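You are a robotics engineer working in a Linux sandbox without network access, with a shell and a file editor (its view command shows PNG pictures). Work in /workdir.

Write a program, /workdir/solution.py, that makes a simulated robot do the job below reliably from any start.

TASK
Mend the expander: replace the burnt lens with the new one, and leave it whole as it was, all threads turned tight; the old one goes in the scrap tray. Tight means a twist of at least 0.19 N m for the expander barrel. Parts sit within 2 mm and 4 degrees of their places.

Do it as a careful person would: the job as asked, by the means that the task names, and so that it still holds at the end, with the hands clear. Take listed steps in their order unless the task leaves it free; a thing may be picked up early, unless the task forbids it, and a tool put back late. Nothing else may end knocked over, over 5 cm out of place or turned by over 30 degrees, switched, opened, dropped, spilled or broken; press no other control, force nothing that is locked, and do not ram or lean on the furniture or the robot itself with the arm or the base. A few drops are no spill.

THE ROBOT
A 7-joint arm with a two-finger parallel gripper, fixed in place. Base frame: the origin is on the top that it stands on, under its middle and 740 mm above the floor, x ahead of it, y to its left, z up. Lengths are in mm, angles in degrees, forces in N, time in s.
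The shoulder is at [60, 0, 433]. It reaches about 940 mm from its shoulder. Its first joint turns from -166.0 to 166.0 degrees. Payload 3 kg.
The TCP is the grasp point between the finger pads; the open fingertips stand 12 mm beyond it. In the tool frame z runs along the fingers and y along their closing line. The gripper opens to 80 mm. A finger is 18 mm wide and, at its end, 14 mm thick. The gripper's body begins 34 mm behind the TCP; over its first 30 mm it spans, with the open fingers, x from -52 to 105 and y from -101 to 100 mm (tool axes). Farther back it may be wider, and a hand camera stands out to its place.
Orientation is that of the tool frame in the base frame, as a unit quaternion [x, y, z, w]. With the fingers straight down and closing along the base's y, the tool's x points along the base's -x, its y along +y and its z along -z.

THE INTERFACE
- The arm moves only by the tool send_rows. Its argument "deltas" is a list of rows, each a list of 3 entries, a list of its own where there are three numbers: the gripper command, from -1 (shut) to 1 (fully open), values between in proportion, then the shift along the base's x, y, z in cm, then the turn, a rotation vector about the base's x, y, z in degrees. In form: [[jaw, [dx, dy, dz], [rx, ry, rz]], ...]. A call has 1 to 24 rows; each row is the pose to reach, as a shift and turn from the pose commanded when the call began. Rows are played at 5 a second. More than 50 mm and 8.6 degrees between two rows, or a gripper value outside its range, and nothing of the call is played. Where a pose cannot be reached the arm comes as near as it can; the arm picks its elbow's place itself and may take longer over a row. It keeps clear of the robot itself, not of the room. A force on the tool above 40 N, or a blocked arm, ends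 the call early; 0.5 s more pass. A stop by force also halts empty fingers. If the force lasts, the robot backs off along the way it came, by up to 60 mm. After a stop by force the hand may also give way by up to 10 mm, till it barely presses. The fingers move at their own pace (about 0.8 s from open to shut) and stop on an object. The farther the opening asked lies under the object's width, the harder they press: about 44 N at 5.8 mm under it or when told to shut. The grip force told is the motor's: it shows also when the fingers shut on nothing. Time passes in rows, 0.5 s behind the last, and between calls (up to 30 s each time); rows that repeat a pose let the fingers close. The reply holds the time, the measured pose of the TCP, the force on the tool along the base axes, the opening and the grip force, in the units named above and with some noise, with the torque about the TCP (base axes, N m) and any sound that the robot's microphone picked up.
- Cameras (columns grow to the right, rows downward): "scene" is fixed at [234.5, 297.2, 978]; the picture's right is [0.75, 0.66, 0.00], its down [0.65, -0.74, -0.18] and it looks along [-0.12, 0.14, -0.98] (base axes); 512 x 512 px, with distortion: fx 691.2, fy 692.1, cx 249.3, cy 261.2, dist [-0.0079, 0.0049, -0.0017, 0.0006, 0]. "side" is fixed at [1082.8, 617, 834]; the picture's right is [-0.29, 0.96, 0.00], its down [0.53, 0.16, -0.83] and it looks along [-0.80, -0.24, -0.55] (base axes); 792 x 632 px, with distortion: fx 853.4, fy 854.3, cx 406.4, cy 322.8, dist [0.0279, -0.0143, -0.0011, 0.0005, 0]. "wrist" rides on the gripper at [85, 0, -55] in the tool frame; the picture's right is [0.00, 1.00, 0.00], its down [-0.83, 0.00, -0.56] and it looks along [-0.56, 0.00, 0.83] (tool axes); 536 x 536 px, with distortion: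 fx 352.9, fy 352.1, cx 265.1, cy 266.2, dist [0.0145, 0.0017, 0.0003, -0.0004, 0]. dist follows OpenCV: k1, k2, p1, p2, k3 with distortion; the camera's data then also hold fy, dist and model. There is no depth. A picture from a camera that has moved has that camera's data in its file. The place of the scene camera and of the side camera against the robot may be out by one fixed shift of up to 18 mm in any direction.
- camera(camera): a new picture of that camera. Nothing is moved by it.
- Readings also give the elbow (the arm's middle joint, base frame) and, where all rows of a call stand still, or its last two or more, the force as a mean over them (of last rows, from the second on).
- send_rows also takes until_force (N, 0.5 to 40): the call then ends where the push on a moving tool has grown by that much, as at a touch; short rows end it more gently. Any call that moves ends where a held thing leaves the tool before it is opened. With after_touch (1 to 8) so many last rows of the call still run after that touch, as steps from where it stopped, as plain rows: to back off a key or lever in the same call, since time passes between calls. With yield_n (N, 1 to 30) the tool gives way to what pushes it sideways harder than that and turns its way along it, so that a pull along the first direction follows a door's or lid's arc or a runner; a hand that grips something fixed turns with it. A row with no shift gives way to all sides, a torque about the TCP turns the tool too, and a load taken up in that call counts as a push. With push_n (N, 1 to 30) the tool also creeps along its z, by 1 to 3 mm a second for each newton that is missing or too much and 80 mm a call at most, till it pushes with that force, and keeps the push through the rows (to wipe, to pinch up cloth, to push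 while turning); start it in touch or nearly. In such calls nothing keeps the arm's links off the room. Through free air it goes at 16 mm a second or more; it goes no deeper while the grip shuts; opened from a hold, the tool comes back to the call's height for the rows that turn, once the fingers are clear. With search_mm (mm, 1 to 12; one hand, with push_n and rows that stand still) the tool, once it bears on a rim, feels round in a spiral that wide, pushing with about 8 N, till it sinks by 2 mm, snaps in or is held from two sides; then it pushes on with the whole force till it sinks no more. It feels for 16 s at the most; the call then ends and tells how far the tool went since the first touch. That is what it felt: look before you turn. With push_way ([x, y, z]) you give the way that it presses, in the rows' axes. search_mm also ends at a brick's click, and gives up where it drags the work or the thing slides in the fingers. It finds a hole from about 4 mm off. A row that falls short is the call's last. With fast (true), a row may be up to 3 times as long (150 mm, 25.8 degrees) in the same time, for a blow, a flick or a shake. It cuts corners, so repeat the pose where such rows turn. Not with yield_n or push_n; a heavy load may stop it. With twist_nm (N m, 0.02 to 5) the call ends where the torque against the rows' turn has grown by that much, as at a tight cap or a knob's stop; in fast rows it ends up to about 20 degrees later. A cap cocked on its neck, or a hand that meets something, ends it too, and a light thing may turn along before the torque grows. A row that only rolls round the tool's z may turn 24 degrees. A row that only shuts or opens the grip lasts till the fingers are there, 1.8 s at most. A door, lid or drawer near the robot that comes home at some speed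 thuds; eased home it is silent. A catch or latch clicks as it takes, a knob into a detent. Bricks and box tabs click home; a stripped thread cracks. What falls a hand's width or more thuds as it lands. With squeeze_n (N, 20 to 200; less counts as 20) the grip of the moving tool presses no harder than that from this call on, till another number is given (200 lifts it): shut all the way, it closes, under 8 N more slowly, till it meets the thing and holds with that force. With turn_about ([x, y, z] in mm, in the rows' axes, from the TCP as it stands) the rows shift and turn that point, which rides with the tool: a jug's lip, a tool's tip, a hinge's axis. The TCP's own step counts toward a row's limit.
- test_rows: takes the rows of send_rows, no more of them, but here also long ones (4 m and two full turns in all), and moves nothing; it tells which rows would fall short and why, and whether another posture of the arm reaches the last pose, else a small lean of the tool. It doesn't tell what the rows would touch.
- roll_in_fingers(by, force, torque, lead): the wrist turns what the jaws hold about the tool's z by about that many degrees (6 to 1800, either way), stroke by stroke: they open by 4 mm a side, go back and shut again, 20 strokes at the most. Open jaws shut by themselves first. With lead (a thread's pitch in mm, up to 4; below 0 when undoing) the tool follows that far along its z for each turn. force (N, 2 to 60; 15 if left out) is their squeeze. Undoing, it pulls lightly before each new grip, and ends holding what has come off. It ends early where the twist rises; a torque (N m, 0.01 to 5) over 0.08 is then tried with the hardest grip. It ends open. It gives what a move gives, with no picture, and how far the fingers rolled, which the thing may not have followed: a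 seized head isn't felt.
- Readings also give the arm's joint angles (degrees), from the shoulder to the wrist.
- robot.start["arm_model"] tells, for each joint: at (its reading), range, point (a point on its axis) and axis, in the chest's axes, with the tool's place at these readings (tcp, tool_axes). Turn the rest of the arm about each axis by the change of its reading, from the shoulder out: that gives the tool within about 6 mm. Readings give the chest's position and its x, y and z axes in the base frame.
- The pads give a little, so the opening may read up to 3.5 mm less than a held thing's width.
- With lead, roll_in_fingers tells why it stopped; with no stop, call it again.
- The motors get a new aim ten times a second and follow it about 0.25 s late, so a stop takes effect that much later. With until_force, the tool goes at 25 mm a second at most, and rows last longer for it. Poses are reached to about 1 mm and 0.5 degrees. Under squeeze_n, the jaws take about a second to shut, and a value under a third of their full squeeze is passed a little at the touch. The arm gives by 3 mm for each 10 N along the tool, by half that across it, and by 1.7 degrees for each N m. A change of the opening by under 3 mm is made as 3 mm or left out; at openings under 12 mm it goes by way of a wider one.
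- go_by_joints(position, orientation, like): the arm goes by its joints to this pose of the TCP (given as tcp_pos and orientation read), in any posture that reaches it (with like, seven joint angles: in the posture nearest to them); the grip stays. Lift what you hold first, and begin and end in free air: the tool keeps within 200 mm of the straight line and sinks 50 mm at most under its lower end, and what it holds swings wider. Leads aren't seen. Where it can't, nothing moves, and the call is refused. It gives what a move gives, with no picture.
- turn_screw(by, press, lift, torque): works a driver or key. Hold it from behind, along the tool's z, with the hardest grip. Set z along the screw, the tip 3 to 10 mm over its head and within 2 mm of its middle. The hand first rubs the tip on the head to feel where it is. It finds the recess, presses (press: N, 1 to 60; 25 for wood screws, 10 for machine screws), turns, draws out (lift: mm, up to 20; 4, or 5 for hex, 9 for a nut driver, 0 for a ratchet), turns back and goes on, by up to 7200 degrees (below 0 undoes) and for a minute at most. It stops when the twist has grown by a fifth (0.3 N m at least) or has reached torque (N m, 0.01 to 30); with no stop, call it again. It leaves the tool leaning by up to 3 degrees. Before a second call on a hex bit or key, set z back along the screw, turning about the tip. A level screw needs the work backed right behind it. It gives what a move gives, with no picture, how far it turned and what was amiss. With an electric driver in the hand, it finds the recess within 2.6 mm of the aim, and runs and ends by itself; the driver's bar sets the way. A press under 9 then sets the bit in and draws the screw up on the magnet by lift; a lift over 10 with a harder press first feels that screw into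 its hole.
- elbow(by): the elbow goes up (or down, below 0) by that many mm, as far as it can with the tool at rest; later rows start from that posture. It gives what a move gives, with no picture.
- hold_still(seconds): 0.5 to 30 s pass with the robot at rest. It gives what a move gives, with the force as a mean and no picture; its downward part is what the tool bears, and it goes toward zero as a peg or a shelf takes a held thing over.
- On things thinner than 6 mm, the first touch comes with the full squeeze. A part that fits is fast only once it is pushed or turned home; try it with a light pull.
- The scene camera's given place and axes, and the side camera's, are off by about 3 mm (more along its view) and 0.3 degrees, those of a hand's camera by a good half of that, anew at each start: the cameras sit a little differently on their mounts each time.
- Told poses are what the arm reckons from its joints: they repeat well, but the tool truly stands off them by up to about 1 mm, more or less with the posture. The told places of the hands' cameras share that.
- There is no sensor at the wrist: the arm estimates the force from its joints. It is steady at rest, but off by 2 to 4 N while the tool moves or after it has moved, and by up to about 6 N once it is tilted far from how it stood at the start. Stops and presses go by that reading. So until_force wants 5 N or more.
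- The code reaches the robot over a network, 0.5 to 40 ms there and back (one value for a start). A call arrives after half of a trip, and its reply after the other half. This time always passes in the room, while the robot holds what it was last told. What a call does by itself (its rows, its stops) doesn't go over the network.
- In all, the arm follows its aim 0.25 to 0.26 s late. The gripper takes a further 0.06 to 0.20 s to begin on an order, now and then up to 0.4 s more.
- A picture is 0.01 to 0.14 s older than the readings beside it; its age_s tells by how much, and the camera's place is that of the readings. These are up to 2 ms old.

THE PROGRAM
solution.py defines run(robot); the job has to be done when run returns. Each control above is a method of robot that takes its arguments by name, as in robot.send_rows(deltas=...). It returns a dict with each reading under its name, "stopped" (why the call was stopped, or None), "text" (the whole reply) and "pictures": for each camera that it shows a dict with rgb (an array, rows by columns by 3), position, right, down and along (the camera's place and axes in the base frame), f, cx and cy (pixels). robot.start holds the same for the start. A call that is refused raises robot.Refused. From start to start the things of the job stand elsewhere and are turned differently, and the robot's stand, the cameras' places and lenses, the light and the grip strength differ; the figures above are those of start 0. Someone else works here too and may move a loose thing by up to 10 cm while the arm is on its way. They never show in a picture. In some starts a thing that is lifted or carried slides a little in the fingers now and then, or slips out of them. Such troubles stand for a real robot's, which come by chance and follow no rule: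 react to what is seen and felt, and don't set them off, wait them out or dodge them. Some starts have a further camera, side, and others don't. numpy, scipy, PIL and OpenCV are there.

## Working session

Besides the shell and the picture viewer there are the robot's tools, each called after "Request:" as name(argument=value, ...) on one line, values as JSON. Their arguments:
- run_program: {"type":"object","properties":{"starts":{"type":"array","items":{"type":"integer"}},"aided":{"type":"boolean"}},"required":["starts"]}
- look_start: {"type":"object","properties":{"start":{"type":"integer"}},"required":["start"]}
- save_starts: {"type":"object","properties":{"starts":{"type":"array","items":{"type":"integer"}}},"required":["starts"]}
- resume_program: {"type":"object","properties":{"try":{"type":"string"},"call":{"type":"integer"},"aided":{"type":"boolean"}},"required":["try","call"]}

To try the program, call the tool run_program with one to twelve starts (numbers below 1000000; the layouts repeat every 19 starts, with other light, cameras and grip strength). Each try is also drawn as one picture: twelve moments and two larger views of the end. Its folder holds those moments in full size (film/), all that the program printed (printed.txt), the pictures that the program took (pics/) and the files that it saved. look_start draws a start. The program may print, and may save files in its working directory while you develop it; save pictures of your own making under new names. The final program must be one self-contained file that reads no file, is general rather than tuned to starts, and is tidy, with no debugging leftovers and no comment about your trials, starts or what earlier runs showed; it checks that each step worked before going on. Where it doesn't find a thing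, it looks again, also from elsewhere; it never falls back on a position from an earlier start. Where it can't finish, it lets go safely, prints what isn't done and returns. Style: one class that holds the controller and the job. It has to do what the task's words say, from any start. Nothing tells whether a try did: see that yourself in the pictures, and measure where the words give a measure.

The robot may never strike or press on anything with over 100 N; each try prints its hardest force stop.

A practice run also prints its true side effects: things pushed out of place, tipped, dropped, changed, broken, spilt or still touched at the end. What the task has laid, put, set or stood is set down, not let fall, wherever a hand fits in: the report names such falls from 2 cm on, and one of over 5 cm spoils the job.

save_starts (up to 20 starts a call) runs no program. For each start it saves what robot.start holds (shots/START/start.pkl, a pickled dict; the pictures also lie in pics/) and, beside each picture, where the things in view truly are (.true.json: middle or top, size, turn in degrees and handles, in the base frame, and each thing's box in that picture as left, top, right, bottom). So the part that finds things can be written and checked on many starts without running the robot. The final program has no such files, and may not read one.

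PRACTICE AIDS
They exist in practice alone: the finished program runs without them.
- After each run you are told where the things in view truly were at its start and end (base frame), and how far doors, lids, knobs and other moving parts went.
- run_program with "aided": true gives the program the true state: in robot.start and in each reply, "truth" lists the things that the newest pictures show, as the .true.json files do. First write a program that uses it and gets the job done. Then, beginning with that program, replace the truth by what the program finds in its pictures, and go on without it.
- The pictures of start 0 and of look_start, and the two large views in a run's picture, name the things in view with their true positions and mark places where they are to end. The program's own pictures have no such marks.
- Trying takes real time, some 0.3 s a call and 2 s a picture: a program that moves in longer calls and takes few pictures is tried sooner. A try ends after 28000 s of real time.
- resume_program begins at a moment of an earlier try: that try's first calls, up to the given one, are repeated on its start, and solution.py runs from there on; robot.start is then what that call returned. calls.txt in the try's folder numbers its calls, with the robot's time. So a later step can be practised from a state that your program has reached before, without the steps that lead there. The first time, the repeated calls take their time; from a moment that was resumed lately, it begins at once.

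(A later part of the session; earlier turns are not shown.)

Request:
run_program(starts=[224,225,226,227,228,229,230,231,232,233,234,235])

```text
start 224: the program ran to its end; ended at 604 s after 412 calls; force stops 0; side effects: none; picture: runs/080_start224/film.png
truly, at the start (base frame, mm): new lens middle [385.0, 212.0, 9.0], turned -87.0 degrees; output lens middle [200.0, 196.0, 83.0], turned 45.0 degrees; pressure ring middle [200.0, 196.0, 95.0], turned 45.0 degrees; expander barrel middle [200.0, 196.0, 69.0], turned 45.0 degrees; exp scrap top [305.0, 325.0, 4.0], turned -137.0 degrees; expander leaflet middle [61.0, 472.0, 133.0], turned 44.0 degrees; slotted post middle [373.0, 525.0, 55.0], turned 43.0 degrees; scrap tray middle [305.0, 325.0, 13.0], turned -137.0 degrees; beam dump middle [437.0, 588.0, 18.0], turned 45.0 degrees; guard roof middle [501.0, 447.0, 16.0], turned 45.0 degrees
truly, at the end (base frame, mm): new lens middle [201.0, 196.0, 46.0], turned -51.0 degrees; output lens middle [200.0, 196.0, 83.0], turned 41.0 degrees; pressure ring middle [200.0, 196.0, 95.0], turned 36.0 degrees; expander barrel middle [200.0, 196.0, 69.0], turned 81.0 degrees; burnt lens middle [305.0, 325.0, 13.0], turned -3.0 degrees; exp scrap top [305.0, 325.0, 4.0], turned -137.0 degrees; scrap tray middle [305.0, 325.0, 13.0], turned -137.0 degrees; expander leaflet middle [61.0, 472.0, 133.0], turned 44.0 degrees; slotted post middle [373.0, 525.0, 55.0], turned 43.0 degrees
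The expander is mended.

start 225: the program ran to its end; ended at 556 s after 358 calls; force stops 0; side effects: none; picture: runs/080_start225/film.png
truly, at the start (base frame, mm): new lens middle [27.0, -398.0, 9.0], turned -161.0 degrees; output lens middle [97.0, -280.0, 83.0], turned -90.0 degrees; pressure ring middle [97.0, -280.0, 95.0], turned -90.0 degrees; expander barrel middle [97.0, -280.0, 69.0], turned -90.0 degrees; exp scrap top [187.0, -436.0, 4.0], turned -84.0 degrees; scrap tray middle [187.0, -436.0, 13.0], turned -84.0 degrees; slotted post middle [207.0, -635.0, 55.0], turned -92.0 degrees
truly, at the end (base frame, mm): new lens middle [97.0, -280.0, 46.0], turned -165.0 degrees; output lens middle [97.0, -280.0, 83.0], turned -139.0 degrees; pressure ring middle [97.0, -279.0, 95.0], turned -132.0 degrees; expander barrel middle [97.0, -280.0, 69.0], turned -105.0 degrees; burnt lens middle [187.0, -438.0, 13.0], turned -160.0 degrees; exp scrap top [187.0, -436.0, 4.0], turned -84.0 degrees; scrap tray middle [187.0, -436.0, 13.0], turned -84.0 degrees; expander leaflet middle [381.0, -274.0, 133.0], turned -84.0 degrees; slotted post middle [207.0, -635.0, 55.0], turned -92.0 degrees
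The expander is mended.

start 226: the program ran to its end; ended at 565 s after 359 calls; force stops 0; side effects: none; picture: runs/080_start226/film.png
truly, at the start (base frame, mm): new lens middle [186.0, -254.0, 9.0], turned 31.0 degrees; output lens middle [97.0, -280.0, 83.0], turned -90.0 degrees; pressure ring middle [97.0, -280.0, 95.0], turned -90.0 degrees; expander barrel middle [97.0, -280.0, 69.0], turned -90.0 degrees; exp scrap top [100.0, -466.0, 4.0], turned -60.0 degrees; expander leaflet middle [355.0, -159.0, 133.0], turned -83.0 degrees
truly, at the end (base frame, mm): new lens middle [97.0, -280.0, 46.0], turned 30.0 degrees; output lens middle [97.0, -281.0, 83.0], turned 179.0 degrees; pressure ring middle [97.0, -281.0, 95.0], turned -99.0 degrees; expander barrel middle [97.0, -280.0, 69.0], turned -55.0 degrees; burnt lens middle [101.0, -467.0, 13.0], turned -117.0 degrees; exp scrap top [100.0, -466.0, 4.0], turned -60.0 degrees; scrap tray middle [100.0, -466.0, 13.0], turned -60.0 degrees; slotted post middle [207.0, -635.0, 55.0], turned -92.0 degrees
The expander is mended.

start 227: the program ran to its end; ended at 623 s after 405 calls; force stops 0; side effects: none; picture: runs/080_start227/film.png
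truly, at the start (base frame, mm): new lens middle [273.0, -64.0, 9.0], turned -81.0 degrees; output lens middle [280.0, 97.0, 83.0], turned 0.0 degrees; pressure ring middle [280.0, 97.0, 95.0], turned 0.0 degrees; expander barrel middle [280.0, 97.0, 69.0], turned 0.0 degrees; exp scrap top [478.0, 146.0, 4.0], turned -116.0 degrees; expander leaflet middle [209.0, 384.0, 133.0], turned 12.0 degrees
truly, at the end (base frame, mm): new lens middle [280.0, 97.0, 46.0], turned -82.0 degrees; output lens middle [279.0, 97.0, 83.0], turned -1.0 degrees; pressure ring middle [279.0, 97.0, 95.0], turned -98.0 degrees; expander barrel middle [280.0, 97.0, 69.0], turned 17.0 degrees; burnt lens middle [480.0, 147.0, 13.0], turned -7.0 degrees; exp scrap top [478.0, 146.0, 4.0], turned -116.0 degrees; scrap tray middle [478.0, 146.0, 13.0], turned -116.0 degrees; slotted post middle [635.0, 207.0, 55.0], turned -2.0 degrees; expander leaflet middle [209.0, 384.0, 133.0], turned 12.0 degrees
  ! 103 send 83 row 13: the held thing left the tool; the com []
Taking stock: the pressure ring has slipped out of the fingers.
The expander is mended.

start 228: the program ran to its end; ended at 584 s after 371 calls; force stops 0; side effects: none; picture: runs/080_start228/film.png
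truly, at the start (base frame, mm): new lens middle [234.0, 335.0, 9.0], turned 35.0 degrees; output lens middle [94.0, 302.0, 83.0], turned 45.0 degrees; pressure ring middle [94.0, 302.0, 95.0], turned 45.0 degrees; expander barrel middle [94.0, 302.0, 69.0], turned 45.0 degrees; exp scrap top [122.0, 473.0, 4.0], turned 52.0 degrees; scrap tray middle [122.0, 473.0, 13.0], turned 52.0 degrees
truly, at the end (base frame, mm): new lens middle [94.0, 302.0, 46.0], turned -126.0 degrees; output lens middle [94.0, 302.0, 83.0], turned 117.0 degrees; pressure ring middle [94.0, 302.0, 95.0], turned 96.0 degrees; expander barrel middle [94.0, 302.0, 69.0], turned 21.0 degrees; burnt lens middle [120.0, 473.0, 13.0], turned 120.0 degrees; exp scrap top [122.0, 473.0, 4.0], turned 52.0 degrees; scrap tray middle [122.0, 473.0, 13.0], turned 52.0 degrees; expander leaflet middle [-66.0, 603.0, 133.0], turned 42.0 degrees
The expander is mended.

start 229: the program ran to its end; ended at 574 s after 359 calls; force stops 0; side effects: none; picture: runs/080_start229/film.png
truly, at the start (base frame, mm): new lens middle [30.0, -475.0, 9.0], turned 64.0 degrees; output lens middle [97.0, -280.0, 83.0], turned -90.0 degrees; pressure ring middle [97.0, -280.0, 95.0], turned -90.0 degrees; expander barrel middle [97.0, -280.0, 69.0], turned -90.0 degrees; exp scrap top [163.0, -451.0, 4.0], turned -103.0 degrees; expander leaflet middle [396.0, -194.0, 133.0], turned -93.0 degrees; scrap tray middle [163.0, -451.0, 13.0], turned -103.0 degrees; slotted post middle [207.0, -635.0, 55.0], turned -92.0 degrees
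truly, at the end (base frame, mm): new lens middle [97.0, -280.0, 46.0], turned 64.0 degrees; output lens middle [97.0, -280.0, 83.0], turned -123.0 degrees; pressure ring middle [96.0, -280.0, 95.0], turned -93.0 degrees; expander barrel middle [97.0, -280.0, 69.0], turned -104.0 degrees; burnt lens middle [165.0, -450.0, 13.0], turned 0.0 degrees; exp scrap top [163.0, -451.0, 4.0], turned -103.0 degrees; scrap tray middle [163.0, -451.0, 13.0], turned -103.0 degrees; slotted post middle [207.0, -635.0, 55.0], turned -92.0 degrees
The expander is mended.

start 230: the program ran to its end; ended at 547 s after 346 calls; force stops 0; side effects: none; picture: runs/080_start230/film.png
truly, at the start (base frame, mm): new lens middle [262.0, -25.0, 9.0], turned 94.0 degrees; output lens middle [280.0, 47.0, 83.0], turned 0.0 degrees; pressure ring middle [280.0, 47.0, 95.0], turned 0.0 degrees; expander barrel middle [280.0, 47.0, 69.0], turned 0.0 degrees; exp scrap top [495.0, 92.0, 4.0], turned -2.0 degrees
truly, at the end (base frame, mm): new lens middle [280.0, 47.0, 46.0], turned 94.0 degrees; output lens middle [281.0, 47.0, 83.0], turned -33.0 degrees; pressure ring middle [281.0, 47.0, 95.0], turned -138.0 degrees; expander barrel middle [280.0, 47.0, 69.0], turned 9.0 degrees; burnt lens middle [494.0, 92.0, 13.0], turned -57.0 degrees; exp scrap top [495.0, 92.0, 4.0], turned -2.0 degrees; scrap tray middle [495.0, 92.0, 13.0], turned -2.0 degrees; slotted post middle [635.0, 157.0, 55.0], turned -2.0 degrees
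The expander is mended.

start 231: the program ran to its end; ended at 575 s after 363 calls; force stops 0; side effects: none; picture: runs/080_start231/film.png
truly, at the start (base frame, mm): new lens middle [297.0, -6.0, 9.0], turned 123.0 degrees; output lens middle [280.0, 147.0, 83.0], turned 0.0 degrees; pressure ring middle [280.0, 147.0, 95.0], turned 0.0 degrees; expander barrel middle [280.0, 147.0, 69.0], turned 0.0 degrees; exp scrap top [411.0, 175.0, 4.0], turned -78.0 degrees; expander leaflet middle [303.0, 429.0, 133.0], turned 12.0 degrees; scrap tray middle [411.0, 175.0, 13.0], turned -78.0 degrees; slotted post middle [635.0, 257.0, 55.0], turned -2.0 degrees
truly, at the end (base frame, mm): new lens middle [280.0, 147.0, 46.0], turned 124.0 degrees; output lens middle [280.0, 148.0, 83.0], turned -105.0 degrees; pressure ring middle [280.0, 147.0, 95.0], turned -138.0 degrees; expander barrel middle [280.0, 147.0, 69.0], turned -51.0 degrees; burnt lens middle [413.0, 174.0, 13.0], turned -66.0 degrees; exp scrap top [411.0, 175.0, 4.0], turned -78.0 degrees; expander leaflet middle [303.0, 429.0, 133.0], turned 12.0 degrees; scrap tray middle [411.0, 175.0, 13.0], turned -78.0 degrees; slotted post middle [635.0, 257.0, 55.0], turned -2.0 degrees
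The expander is mended.

start 232: the program ran to its end; ended at 566 s after 357 calls; force stops 0; side effects: none; picture: runs/080_start232/film.png
truly, at the start (base frame, mm): new lens middle [180.0, -280.0, 9.0], turned 153.0 degrees; output lens middle [97.0, -280.0, 83.0], turned -90.0 degrees; pressure ring middle [97.0, -280.0, 95.0], turned -90.0 degrees; expander barrel middle [97.0, -280.0, 69.0], turned -90.0 degrees; exp scrap top [175.0, -489.0, 4.0], turned -88.0 degrees; slotted post middle [207.0, -635.0, 55.0], turned -92.0 degrees; scrap tray middle [175.0, -489.0, 13.0], turned -88.0 degrees; guard roof middle [62.0, -670.0, 16.0], turned -90.0 degrees; beam dump middle [207.0, -725.0, 18.0], turned -90.0 degrees; expander leaflet middle [364.0, -250.0, 133.0], turned -95.0 degrees
truly, at the end (base frame, mm): new lens middle [97.0, -280.0, 46.0], turned 170.0 degrees; output lens middle [97.0, -280.0, 83.0], turned -90.0 degrees; pressure ring middle [98.0, -280.0, 95.0], turned -94.0 degrees; expander barrel middle [97.0, -280.0, 69.0], turned -104.0 degrees; burnt lens middle [173.0, -490.0, 13.0], turned -163.0 degrees; exp scrap top [175.0, -489.0, 4.0], turned -88.0 degrees; scrap tray middle [175.0, -489.0, 13.0], turned -88.0 degrees; expander leaflet middle [364.0, -250.0, 133.0], turned -95.0 degrees; slotted post middle [207.0, -635.0, 55.0], turned -92.0 degrees
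The expander is mended.

start 233: the program ran to its end; ended at 656 s after 430 calls; force stops 0; side effects: none; picture: runs/080_start233/film.png
truly, at the start (base frame, mm): new lens middle [64.0, 331.0, 9.0], turned -2.0 degrees; output lens middle [129.0, 267.0, 83.0], turned 45.0 degrees; pressure ring middle [129.0, 267.0, 95.0], turned 45.0 degrees; expander barrel middle [129.0, 267.0, 69.0], turned 45.0 degrees; exp scrap top [282.0, 204.0, 4.0], turned -112.0 degrees; expander leaflet middle [-78.0, 443.0, 133.0], turned 54.0 degrees; slotted post middle [303.0, 595.0, 55.0], turned 43.0 degrees; beam dump middle [366.0, 659.0, 18.0], turned 45.0 degrees
truly, at the end (base frame, mm): new lens middle [129.0, 267.0, 46.0], turned 116.0 degrees; output lens middle [129.0, 266.0, 83.0], turned 27.0 degrees; pressure ring middle [129.0, 266.0, 95.0], turned -85.0 degrees; expander barrel middle [129.0, 267.0, 69.0], turned 31.0 degrees; burnt lens middle [284.0, 204.0, 13.0], turned -27.0 degrees; exp scrap top [282.0, 204.0, 4.0], turned -112.0 degrees; expander leaflet middle [-78.0, 443.0, 133.0], turned 54.0 degrees; slotted post middle [303.0, 595.0, 55.0], turned 43.0 degrees; scrap tray middle [282.0, 204.0, 13.0], turned -112.0 degrees
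The expander is mended.

start 234: the program ran to its end; ended at 574 s after 362 calls; force stops 0; side effects: none; picture: runs/080_start234/film.png
truly, at the start (base frame, mm): new lens middle [4.0, -293.0, 9.0], turned 114.0 degrees; output lens middle [97.0, -280.0, 83.0], turned -90.0 degrees; pressure ring middle [97.0, -280.0, 95.0], turned -90.0 degrees; expander barrel middle [97.0, -280.0, 69.0], turned -90.0 degrees; exp scrap top [118.0, -437.0, 4.0], turned 117.0 degrees; expander leaflet middle [384.0, -355.0, 133.0], turned -93.0 degrees; scrap tray middle [118.0, -437.0, 13.0], turned 117.0 degrees
truly, at the end (base frame, mm): new lens middle [96.0, -280.0, 46.0], turned 113.0 degrees; output lens middle [97.0, -280.0, 83.0], turned 177.0 degrees; pressure ring middle [97.0, -280.0, 95.0], turned -69.0 degrees; expander barrel middle [97.0, -280.0, 69.0], turned -134.0 degrees; burnt lens middle [117.0, -438.0, 13.0], turned -132.0 degrees; exp scrap top [118.0, -437.0, 4.0], turned 117.0 degrees; scrap tray middle [118.0, -437.0, 13.0], turned 117.0 degrees; expander leaflet middle [384.0, -355.0, 133.0], turned -93.0 degrees; slotted post middle [207.0, -635.0, 55.0], turned -92.0 degrees
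The expander is mended.

start 235: the program ran to its end; ended at 548 s after 350 calls; force stops 0; side effects: none; picture: runs/080_start235/film.png
truly, at the start (base frame, mm): new lens middle [347.0, -17.0, 9.0], turned 150.0 degrees; output lens middle [280.0, 97.0, 83.0], turned 0.0 degrees; pressure ring middle [280.0, 97.0, 95.0], turned 0.0 degrees; expander barrel middle [280.0, 97.0, 69.0], turned 0.0 degrees; exp scrap top [419.0, 124.0, 4.0], turned 118.0 degrees; scrap tray middle [419.0, 124.0, 13.0], turned 118.0 degrees; slotted post middle [635.0, 207.0, 55.0], turned -2.0 degrees; expander leaflet middle [304.0, 388.0, 133.0], turned 1.0 degrees; guard roof middle [670.0, 62.0, 16.0], turned 0.0 degrees; beam dump middle [725.0, 207.0, 18.0], turned 0.0 degrees
truly, at the end (base frame, mm): new lens middle [280.0, 97.0, 46.0], turned 151.0 degrees; output lens middle [280.0, 98.0, 83.0], turned -54.0 degrees; pressure ring middle [280.0, 98.0, 95.0], turned 0.0 degrees; expander barrel middle [280.0, 97.0, 69.0], turned -57.0 degrees; burnt lens middle [417.0, 122.0, 13.0], turned -132.0 degrees; exp scrap top [419.0, 124.0, 4.0], turned 118.0 degrees; scrap tray middle [419.0, 124.0, 13.0], turned 118.0 degrees; expander leaflet middle [304.0, 388.0, 133.0], turned 1.0 degrees; slotted post middle [635.0, 207.0, 55.0], turned -2.0 degrees
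The expander is mended.
```

```bash
cd /workdir && cat w/final.sh && ls w/p && wc -l w/p/* && sh w/final.sh && wc -l solution.py && awk 'length>120' solution.py | head; python3 -m pyflakes solution.py 2>&1 | head
```

```text
cd /workdir; cat w/p/*.py | grep -v '^ *self\.log(' > solution.py; python3 -m py_compile solution.py; cp solution.py w/final.py
0head.py
1geo.py
2see.py
3arm.py
4room.py
5move.py
6find.py
7job.py
   78 w/p/0head.py
   38 w/p/1geo.py
  191 w/p/2see.py
   31 w/p/3arm.py
  142 w/p/4room.py
  129 w/p/5move.py
  153 w/p/6find.py
  419 w/p/7job.py
 1181 total
1162 solution.py
python3.13: No module named pyflakes
```

```bash
cd /workdir && sed -n 1,420p w/final.py
```

```text
"""Replace the burnt lens of the beam expander and screw its barrel tight again.

Lengths are in mm and angles in degrees. A part's place is the middle of its foot. The hand's yaw is the
heading of its camera side. An InterruptedError is a mishap, after which the robot takes stock and goes on;
other errors end the job.
"""
from contextlib import suppress
from itertools import takewhile

import cv2
import numpy as np
from scipy.optimize import least_squares
from scipy.spatial.transform import Rotation

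# heights over a part's foot: spigot, where its body begins; grip, of the TCP; band, of the lower edge of a colour
# that runs round it; seat is the height of its foot in the expander
PARTS = {
    "burnt lens": dict(colour="red", radius=21, height=18, spigot=5, grip=19.8, band=("red", 5), seat=37),
    "new lens": dict(colour="red", radius=21, height=18, spigot=5, grip=19.8, band=("red", 5), seat=37),
    "spacer": dict(colour="green", radius=21, height=29, spigot=5, grip=26, band=("green", 5), seat=50),
    "output lens": dict(colour="blue", radius=21, height=18, spigot=5, grip=19.8, band=("blue", 5), seat=74),
    "pressure ring": dict(colour="gold", radius=21, height=15, spigot=5, grip=19.8, band=("gold", 5), seat=87),
    "barrel": dict(colour="black", radius=27.5, height=77, spigot=0, grip=57.5, band=("yellow", 14.5), seat=30),
}
BURNT, NEW, SPACER, OUTPUT, RING, BARREL = PARTS
WHOLE = [NEW, SPACER, OUTPUT, RING, BARREL]
THREAD_TURN, PITCH, FIRM_TWIST = 1440, 1, 0.5
TRAY_SIDES, TRAY_RIM, TRAY_FLOOR = (100, 110), 25, 4
# hue, and the saturations at which the likeness begins and is full, with the table as white
COLOURS = {"red": (-10, 0.1, 0.5), "green": (148, 0.1, 0.35), "blue": (-130, 0.4, 0.75),
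           "gold": (41, 0.15, 0.5), "yellow": (52, 0.15, 0.4)}
# blocks (x, y, turn, half length, half width, rounding, top): the robot's mounting plate and its column
ROBOT_BLOCKS = [(-20, 40, 0, 170, 170, 0, 100), (60, 0, 0, 0, 0, 95, 500)]
# rough joint angles for a hand straight ahead with yaw 0, within CLOSE_REACH of the shoulder and beyond
CLOSE_POSTURE, FAR_POSTURE = (10, 25, -20, 155, -148, 0, -40), (0, 10, 0, 150, 0, 20, -180)
CLOSE_REACH = 330
# heights of the TCP over the work, over the tall things and for the survey
TRAVEL_HEIGHT, CLEAR_HEIGHT, SURVEY_HEIGHT = 140, 330, 400
# heights of a carried part's foot, and of the TCP over a thing that it looks at
CARRY_HEIGHT, LOOK_HEIGHT = 122, 30
FINGERTIP, SQUEEZE = 12, 40
# the leans between which the hand rocks a part over, and the least height of the TCP that they need
BACK_LEAN, FORWARD_LEAN, ROCK_HEIGHT = -35, 54, 17
CELL, MAP_REACH = 2.0, 700
UP = np.array([0.0, 0.0, 1.0])


class ExpanderRepair:
    def __init__(self, robot):
        self.robot, self.now = robot, robot.start
        self.jaw = min(robot.start["width"] / 40 - 1, 1.0)
        model, chest = robot.start["arm_model"], np.array(robot.start["chest axes"], float)
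        self.zero, self.limits = np.array(model["at"]), np.array(model["range"])
        self.pivots = model["point"] @ chest + robot.start["chest position"]
        self.axes = model["axis"] @ chest
        self.axes /= np.linalg.norm(self.axes, axis=1, keepdims=True)
        self.tcp_zero, self.tool_zero = model["tcp"] @ chest + robot.start["chest position"], self.tool
        self.shoulder = self.pivots[0, :2]
        self.cells = self.shoulder + np.dstack(np.meshgrid(*[np.arange(-MAP_REACH, MAP_REACH, CELL)] * 2))
        self.table_colour = None
        self.mount = np.zeros(3)    # how far the wrist camera sits off its told place
        self.table_map = None       # for each cell, how far it lies inside the bare table
        self.air_map = None         # and how far it lies from the things that are not tracked
        self.axis = None            # the expander's
        self.tray = None            # x, y, turn
        self.places = {}            # of the parts that stand about loose
        self.seen = set()           # those of them that the newest picture shows
        self.moved = False          # whether it shows something away from where it was
        self.fallen = set()         # the parts that were found again and may not be on their foot
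        self.stacked = [BURNT] + WHOLE[1:]    # the parts in the expander
        self.wound = THREAD_TURN    # how far the barrel is screwed on
        self.stroke_start = None    # TCP and yaw at which the last stroke on it began
        self.tight = False          # whether it has been tightened again
        self.held = None
        self.hang = np.zeros(3)     # the held part's foot from the TCP: along the yaw, to its left, up
        self.yaws = {}              # the yaw at which each part was last taken or put
        self.cramped = []           # places and yaws at which the arm would meet itself

    # ---- geometry ----

    @staticmethod
    def heading(angle):
        angle = np.radians(angle)
        return np.stack([np.cos(angle), np.sin(angle)], -1)

    @staticmethod
    def upright(yaw, lean=0.0):
        return Rotation.from_euler("ZXY", [yaw, 180, lean], degrees=True).as_matrix()

    @staticmethod
    def wrap(angle):
        return (angle + 180) % 360 - 180

    @staticmethod
    def apart(place, other):
        return np.linalg.norm(np.asarray(place)[..., :2] - np.asarray(other)[..., :2], axis=-1)

    @staticmethod
    def turned(points, angle):
        """Points turned about the vertical."""
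        return points @ Rotation.from_euler("z", angle, degrees=True).as_matrix().T

    @staticmethod
    def depth(region):
        """For each cell of the map, how far it lies inside the region; below 0 outside."""
        inside, outside = (cv2.distanceTransform(part.astype(np.uint8), cv2.DIST_L2, 5) for part in (region, ~region))
        return np.clip(inside - outside, -MAP_REACH, MAP_REACH) * CELL

    @staticmethod
    def top(part, place):
        return place + UP * PARTS[part]["height"]

    def polar(self, place):
        x, y = np.moveaxis(np.asarray(place)[..., :2] - self.shoulder, -1, 0)
        return np.hypot(x, y), np.degrees(np.arctan2(y, x))

    # ---- seeing ----

    def tinted(self, picture):
        """The picture with its brightness and colours reckoned against the table's."""
        colour = cv2.GaussianBlur(picture["rgb"].astype(np.float32), (0, 0), 0.8) / self.table_colour
        glint = picture["rgb"][..., 0] > 250    # red runs out first there, and is inferred from green and blue
        colour[..., 0] = np.maximum(colour[..., 0], glint * (1.5 * colour[..., 1] - 0.5 * colour[..., 2]))
        colour /= np.percentile(colour.mean(2), 70)
        light = colour.mean(2)
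        chroma = colour @ np.exp(2j * np.pi * np.arange(3) / 3) / (light + 0.08)
        maps = {"black": np.log(1.2 / (light + 0.02)) / 1.5}
        for name, (hue, low, full) in COLOURS.items():
            turned = chroma * np.exp(-1j * np.radians(hue))
            maps[name] = (turned.real - abs(turned.imag) - low) / (full - low)
        maps = {name: np.clip(value, 0, 1).astype(np.float32) for name, value in maps.items()}
        band = np.minimum(cv2.dilate(maps["yellow"], np.ones((3, 3), np.uint8)),
                          cv2.morphologyEx(maps["black"], cv2.MORPH_CLOSE, np.ones((11, 11), np.uint8)))
        maps["black"] = np.maximum(maps["black"], band)    # the barrel's yellow band is no edge of it
        return dict(picture, light=light, chroma=chroma, **maps)

    def project(self, view, points, mount=0.0):
        """Pixels of points; mount is a further shift of the camera along its own axes."""
        axes = np.array([view["right"], view["down"], view["along"]])
        x, y, z = np.moveaxis((points - view["position"]) @ axes.T - self.mount - mount, -1, 0)
        z = np.maximum(z, 1)
        x, y = np.clip(x / z, -2, 2), np.clip(y / z, -2, 2)
        k1, k2, p1, p2, k3 = view.get("dist", [0] * 5)
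        r2 = x * x + y * y
        gain = 1 + r2 * (k1 + r2 * (k2 + r2 * k3))
        return np.stack([
            view["cx"] + view["f"] * (x * gain + 2 * p1 * x * y + p2 * (r2 + 2 * x * x)),
            view["cy"] + view.get("fy", view["f"]) * (y * gain + 2 * p2 * x * y + p1 * (r2 + 2 * y * y))], -1)

    @staticmethod
    def sample(image, pixels, outside=0.0):
        return cv2.remap(image.astype(np.float32), pixels.astype(np.float32), None, cv2.INTER_LINEAR,
                         borderValue=outside)

    def plan(self, view, image, z):
        """The image as it falls on the level z, in the cells of the map."""
        return self.sample(image, self.project(view, np.dstack([self.cells, np.full(self.cells.shape[:2], z)])))

    def fit(self, views, part, place, height_play=0.0, mount_play=0.0):
        """Fit the outline of the part, standing near that place, to its colour edges.

        Returns its place, the share of the outline that was seen, and the shift of the camera's mount.
        The place's height and that shift are fitted only if they are given some play.
        """
        shape, first, ways = PARTS[part], np.r_[place, 0, 0, 0], self.heading(np.arange(0, 360, 5))
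        rim = shape["radius"] * np.c_[self.heading(np.arange(0, 360, 3)), np.zeros(120)]
        body = np.vstack([rim + UP * shape["spigot"], rim + UP * shape["height"]])

        def outline(guess):
            return np.array([self.project(view, guess[:3] + body, guess[3:]) for view in views])

        def extents(guess):
            return (outline(guess) @ ways.T).max(1).ravel()

        play = np.array([20, 20, height_play] + [mount_play] * 3)
        guess, free = first.copy(), np.flatnonzero(play)
        stiffness = np.diag(1.0 / np.square(play[free]))
        for reach in (14, 7, 4, 4):
            points, steps = outline(guess), np.arange(-reach - 1.5, reach + 1.6, 0.5)
            outermost = np.take_along_axis(points, (points @ ways.T).argmax(1)[..., None], 1)
            lines = outermost[..., None, :] + ways[:, None] * steps[:, None]
            profiles = np.vstack([self.sample(view[shape["colour"]], line, np.nan) for view, line in zip(views, lines)])
            falls = np.nan_to_num(profiles[:, :-6] - profiles[:, 6:])
            peak = np.maximum(falls - 0.7 * falls.max(1, keepdims=True), 0)
            peak *= abs(steps[3:-3] - steps[3:-3][falls.argmax(1), None]) < 2.5
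            edges = extents(guess) + peak @ steps[3:-3] / (peak.sum(1) + 1e-9)
            sharp = np.clip(falls.max(1) / 0.1 - 1, 0, 1)
            for _ in range(3):
                misses = edges - extents(guess)
                slopes = np.array([(extents(guess + 0.1 * np.eye(6)[k]) - edges + misses) / 0.1 for k in free])
                weighted = slopes * sharp / (1 + (3 * misses / reach) ** 2)
                guess[free] += np.linalg.solve(weighted @ slopes.T + stiffness,
                                               weighted @ misses - stiffness @ (guess - first)[free])
        tolerance = 1 + 0.013 * np.ptp(points[..., 0], axis=1).mean()
        return guess[:3], np.mean(sharp * (abs(edges - extents(guess)) < tolerance)), guess[3:]

    def spot(self, views, part, foot, least=0.55):
        """Where the views show at least that share of the part, upright on the level foot.

        Returns (votes, place) for each find, the surest first.
        """
        colour, radius, top = (PARTS[part][key] for key in ("colour", "radius", "height"))
        out = np.hypot(*np.mgrid[-20:21, -20:21]) * CELL
        face, around = abs(out - radius + 4) < 3, abs(out - radius - 6) < 3
        finds = []
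        for view in views:
            scores = cv2.filter2D(self.plan(view, view[colour], foot + top), -1,
                                  face / face.sum() - around / around.sum())
            peaks = (scores > 0.2) & (scores == cv2.dilate(scores, np.ones((15, 15), np.uint8)))
            for cell in self.cells[peaks][np.argsort(-scores[peaks])[:6]]:
                place, share, _ = self.fit([view], part, [*cell, foot])
                if share > least and self.glass_fits(view, part, place):
                    finds.append((share, place))
        return self.vote(finds, views)

    def vote(self, finds, views):
        """Add up the shares of the finds that agree. Of several views, more than one has to show a thing."""
        finds = [(sum(share * max(1 - (self.apart(place, other) / 20) ** 2, 0) for share, other in finds), place)
                 for _, place in finds]
        return sorted((find for find in finds if len(views) == 1 or find[0] > 1), key=lambda find: -find[0])

    def glass_fits(self, view, part, place):
        """False for the wrong one of the red lenses: the burnt glass is brown in its middle, the new one blue."""
        glass = place + np.dstack([*np.mgrid[-5:6, -5:6], np.full((11, 11), 12)])
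        brown = np.median(self.sample(view["chroma"].real, self.project(view, glass)))
        return not (part == NEW and brown > -0.06 or part == BURNT and brown < -0.2)

    @staticmethod
    def patches(likeness, part):
        """The outlines of the patches of the part's colour, as rows of pixels. Shadows are blackish too."""
        mask = (likeness > (0.7 if part == BARREL else 0.2)).astype(np.uint8)
        mask = cv2.morphologyEx(mask, cv2.MORPH_OPEN, np.ones((3, 3), np.uint8))
        return [contour[:, 0] for contour in cv2.findContours(mask, cv2.RETR_EXTERNAL, cv2.CHAIN_APPROX_NONE)[0]]

    def fit_lying(self, views, part, place):
        """Fit the part, on its side near that place, to the patches of its colour.

        Returns the place under its middle, the share of the outline that was seen, and the heading of its top.
        """
        shape, ways = PARTS[part], self.heading(np.arange(0, 360, 10))
        radius, half, edges = shape["radius"], shape["height"] / 2, []
        body = np.vstack([np.c_[np.full(len(ways), along), size * ways] for along, size in
                          ((-half, radius - 4), (shape["spigot"] - half, radius), (half, radius))]) + UP * radius
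        for view in views:
            middle = self.project(view, place + UP * radius)
            patch = max(self.patches(view[shape["colour"]], part), default=np.zeros((1, 2)),
                        key=lambda patch: min(len(patch) / 5, 80) - self.apart(patch, middle).mean())
            edges.append((patch @ ways.T).max(0))

        def misses(guess):
            points = np.r_[guess[:2], place[2]] + self.turned(body, guess[2])
            return np.ravel([(self.project(view, points) @ ways.T).max(0) - edge for view, edge in zip(views, edges)])

        best = min((least_squares(misses, np.r_[place[:2], way], loss="cauchy", x_scale=(1, 1, 3), ftol=1e-3)
                    for way in range(0, 360, 45)), key=lambda fit: fit.cost)
        place, way = np.r_[best.x[:2], place[2]], best.x[2]
        if part == BARREL:
            crest = place + self.turned(np.linspace([-half, 0, 2 * radius], [half, 0, 2 * radius], 40), way)
            band = sum(self.sample(view["yellow"], self.project(view, crest[None])) for view in views)
            way += 180 * (band.argmax() >= 20)
        return place, np.mean(abs(best.fun) < 3), way

    def spot_lying(self, views, part, foot):
        """Like spot, for a part on its side."""
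        colour, radius, finds = PARTS[part]["colour"], PARTS[part]["radius"], []
        for view in views:
            for patch in self.patches(self.plan(view, view[colour], foot + radius), part):
                place = np.r_[self.cells[patch[:, 1], patch[:, 0]].mean(0), foot]
                if 3 < len(patch) * CELL / radius < 15 and self.unclaimed(part, place):
                    place, share, _ = self.fit_lying([view], part, place)
                    if share > 0.55:
                        finds.append((share, place))
        return self.vote(finds, views)

    def slide(self, view, part, place, most, contrast=0.2):
        """How far under that place the view shows the part's foot, if it shows the part within most of it."""
        colour, edge = PARTS[part]["band"]
        facing = np.degrees(np.arctan2(*(view["position"] - place)[1::-1]))
        arc = np.c_[PARTS[part]["radius"] * self.heading(facing + np.arange(-35, 36, 5)), np.full(15, edge)]
        slides = np.arange(-8, max(most, 0) + 3, 0.25)
        profile = self.sample(view[colour], self.project(view, place + arc - UP * slides[:, None, None])).mean(1)
        steps = np.correlate(profile, np.r_[np.ones(12), 0, -np.ones(12)] / 12) - 0.005 * abs(slides[12:-12])
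        return slides[12:-12][steps.argmax()] if steps.max() > contrast else None

    def spot_tray(self, view):
        """The tray's middle and the heading of its sides, if the view shows it whole and from well above."""
        yellow = (self.plan(view, view["yellow"], TRAY_RIM) > 0.5).astype(np.uint8)
        yellow = cv2.morphologyEx(yellow, cv2.MORPH_OPEN, np.ones((3, 3), np.uint8))
        for contour in cv2.findContours(yellow, cv2.RETR_EXTERNAL, cv2.CHAIN_APPROX_SIMPLE)[0]:
            middle, sides, turn = cv2.minAreaRect(self.cells[contour[:, 0, 1], contour[:, 0, 0]].astype(np.float32))
            filled = cv2.contourArea(contour) * CELL ** 2 > 0.7 * np.prod(sides)
            steep = view["position"][2] - TRAY_RIM > 0.75 * self.apart(view["position"], middle)
            if filled and steep and np.all(abs(np.sort(sides) - TRAY_SIDES - 4) < 14):
                return np.r_[middle, turn]
        return None

    def plain_ground(self, view):
        """The cells where the view shows bare table, and those where it shows the floor beyond its edge."""
        chroma = cv2.GaussianBlur(np.dstack([view["chroma"].real, view["chroma"].imag]), (0, 0), 2)
        light = cv2.GaussianBlur(np.log(view["light"] + 0.05), (0, 0), 1)
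        plain = cv2.morphologyEx(light, cv2.MORPH_GRADIENT, np.ones((3, 3), np.uint8)) < 0.07
        beige = (np.linalg.norm(chroma, axis=2) < 0.09) & (view["light"] > 0.4)
        table, floor, rest = (self.plan(view, mask, 0) for mask in (plain & beige, plain & ~beige, ~plain | beige))
        table = self.depth(self.depth(table > 0.9) > 15) > -15
        floor = (floor > 0.9) & (self.depth(rest < 0.1) > 45)
        return table, self.depth(floor) > -60

    # ---- the arm's postures ----

    def forward(self, angles):
        """TCP, tool axes, and a point on each joint's axis and its direction, for rows of joint angles."""
        turn, shift = np.tile(np.eye(3), (len(angles), 1, 1)), np.zeros((len(angles), 3))
        pivots, axes = [], []
        for pivot, axis, change in zip(self.pivots, self.axes, (angles - self.zero).T):
            pivots.append(turn @ pivot + shift)
            axes.append(turn @ axis)
            turn = turn @ Rotation.from_rotvec(np.outer(change, axis), degrees=True).as_matrix()
            shift = pivots[-1] - turn @ pivot
        return turn @ self.tcp_zero + shift, turn @ self.tool_zero, np.stack(pivots, 1), np.stack(axes, 1)

    def posture(self, place, yaw, lean=0.0):
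        """Joint angles for a pose. Close to the robot the wrist has to stand beyond the hand."""
        reach, bearing = self.polar(place)
        angles = np.array(CLOSE_POSTURE if reach < CLOSE_REACH and not lean else FAR_POSTURE, float)
        angles[[0, 6]] += bearing, bearing - yaw
        for _ in range(40):
            tcp, tool, pivots, axes = (value[0] for value in self.forward(angles[None]))
            miss = np.r_[place - tcp, 200 * Rotation.from_matrix(self.upright(yaw, lean) @ tool.T).as_rotvec()]
            slopes = np.hstack([np.cross(axes, tcp - pivots), 200 * axes])
            slopes[4] = 0
            step = np.degrees(slopes @ np.linalg.solve(slopes.T @ slopes + 25 * np.eye(6), miss))
            angles += step / max(1, abs(step).max() / 15)
            if abs(step).max() < 0.02:
                break
        middle = self.limits[6].mean()
        angles[6] = middle + self.wrap(angles[6] - middle)
        return angles

    # ---- room for the hand ----

    def blocks(self, part, place):
        """What may be in the way when the hand has the part at that place."""
        blocks = list(ROBOT_BLOCKS)
        for other, stand in self.places.items():
            radius = PARTS[other]["radius"]
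            top = max(self.top(other, stand)[2], 2 * radius * (other in self.fallen))
            if other != part:
                blocks.append((*stand[:2], 0, 0, 0, radius, top))
        if self.apart(place, self.axis) > 20:
            top = max([42] + [self.top(other, self.seat(other))[2] for other in self.stacked])
            blocks += [(*self.axis, 0, 0, 0, 62, 14), (*self.axis, 0, 0, 0, 27, top)]
        if self.in_tray(place):
            return blocks + [(*(self.tray[:2] + 69 * self.heading(turn)), turn, 20, 90, 0, TRAY_RIM)
                             for turn in self.tray[2] + np.arange(0, 360, 90)]
        return blocks + [(*self.tray, 54, 54, 0, TRAY_RIM)]

    @staticmethod
    def clearance(points, blocks):
        """How far each point is beside or above the nearest block."""
        least = np.full(points.shape[:-1], np.inf)
        for x, y, turn, length, width, rounding, top in blocks:
            local = (points[..., 0] - x + 1j * (points[..., 1] - y)) * np.exp(-1j * np.radians(turn))
            out = np.array([abs(local.real) - length, abs(local.imag) - width])
            beside = np.hypot(*np.maximum(out, 0)) + np.minimum(out.max(0), 0) - rounding
            least = np.minimum(least, np.maximum(beside, points[..., 2] - top))
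        return least

    def read(self, chart, points):
        """What a map holds under these points."""
        cells = np.clip((points[..., :2] - self.cells[0, 0]) / CELL, 0, len(self.cells) - 1).astype(int)
        return chart[cells[..., 1], cells[..., 0]]

    def opening(self, part):
        return 2 * PARTS[part]["radius"] + 12

    def hand(self, part):
        """Points on the underside of the hand, opened for the part, in the tool frame."""
        half = self.opening(part) / 2
        fingers = [(x, side * (half + out), z) for x in (-9, 9) for side in (-1, 1)
                   for out, z in ((0, FINGERTIP), (16, FINGERTIP), (23, 0), (28, -9))]
        body = [(x, y, -34) for x in (-28, 0, 28) for y in np.linspace(-101, 101, 17)]
        fittings = [(x, y, -34) for x in (-52, 60, 82, 105) for y in (-20, 0, 20)]
        return np.array(fingers + body + fittings)

    def room(self, part, place, yaws, aside=0.0):
        """For each yaw, the hand's clearance from the known things and from the table's unknown ones.

        aside moves the TCP off the part's axis towards the camera. A yaw that joint 7 lacks has no room.
        """
        tcp, hand = place + UP * PARTS[part]["grip"], self.hand(part) + [aside, 0, 0]
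        points = np.array([tcp + hand @ self.upright(yaw).T for yaw in yaws])
        known = self.clearance(points, self.blocks(part, place)).min(1)
        roll = self.posture(tcp, 0)[6] - yaws - self.limits[6].mean()
        known[abs(self.wrap(roll)) > np.ptp(self.limits[6]) / 2 - 20] = -100
        for other, yaw in self.cramped:
            known[(abs(self.wrap(yaws - yaw)) < 15) & (self.apart(place, other) < 20)] = -100
        return known, self.read(self.air_map, points).min(1)

    def stance(self, part, place, aside=0.0):
        """The best yaw for the hand with the part at that place, and its two clearances there."""
        usual = self.polar(place)[1] - (0 if self.polar(place)[0] < CLOSE_REACH else 60)
        turns = np.arange(-180, 180, 3.0)
        yaws = self.yaws.get(part, usual) + turns
        known, unknown = self.room(part, place, yaws, aside)
        scores = np.minimum(known, 15) - 30 * (known < 2) + 0.3 * np.clip(unknown, -40, 15) - 0.02 * abs(turns)
        best = scores.argmax()
        return yaws[best], known[best], unknown[best]

    def aside(self, part):
        """How far off the part's axis to grip: the robot's plate may leave little room at the expander."""
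        return 0 if self.stance(part, self.seat(part))[1] > 8 else 5

    def stroke(self, place):
        """The widest span of yaws, short of half a turn, through which the hand can turn a barrel at that place."""
        tcp = place + UP * PARTS[BARREL]["grip"]
        yaws = self.posture(tcp, 0)[6] - self.limits[6].mean() + np.arange(-180, 180, 3.0)
        known, unknown = self.room(BARREL, place, yaws)
        spare = np.minimum(known - 4, unknown + 20)
        span = max(np.split(yaws, np.flatnonzero(spare < min(0, np.percentile(spare, 80)))), key=len)[1:]
        half = min(np.ptp(span) / 2, 85)
```

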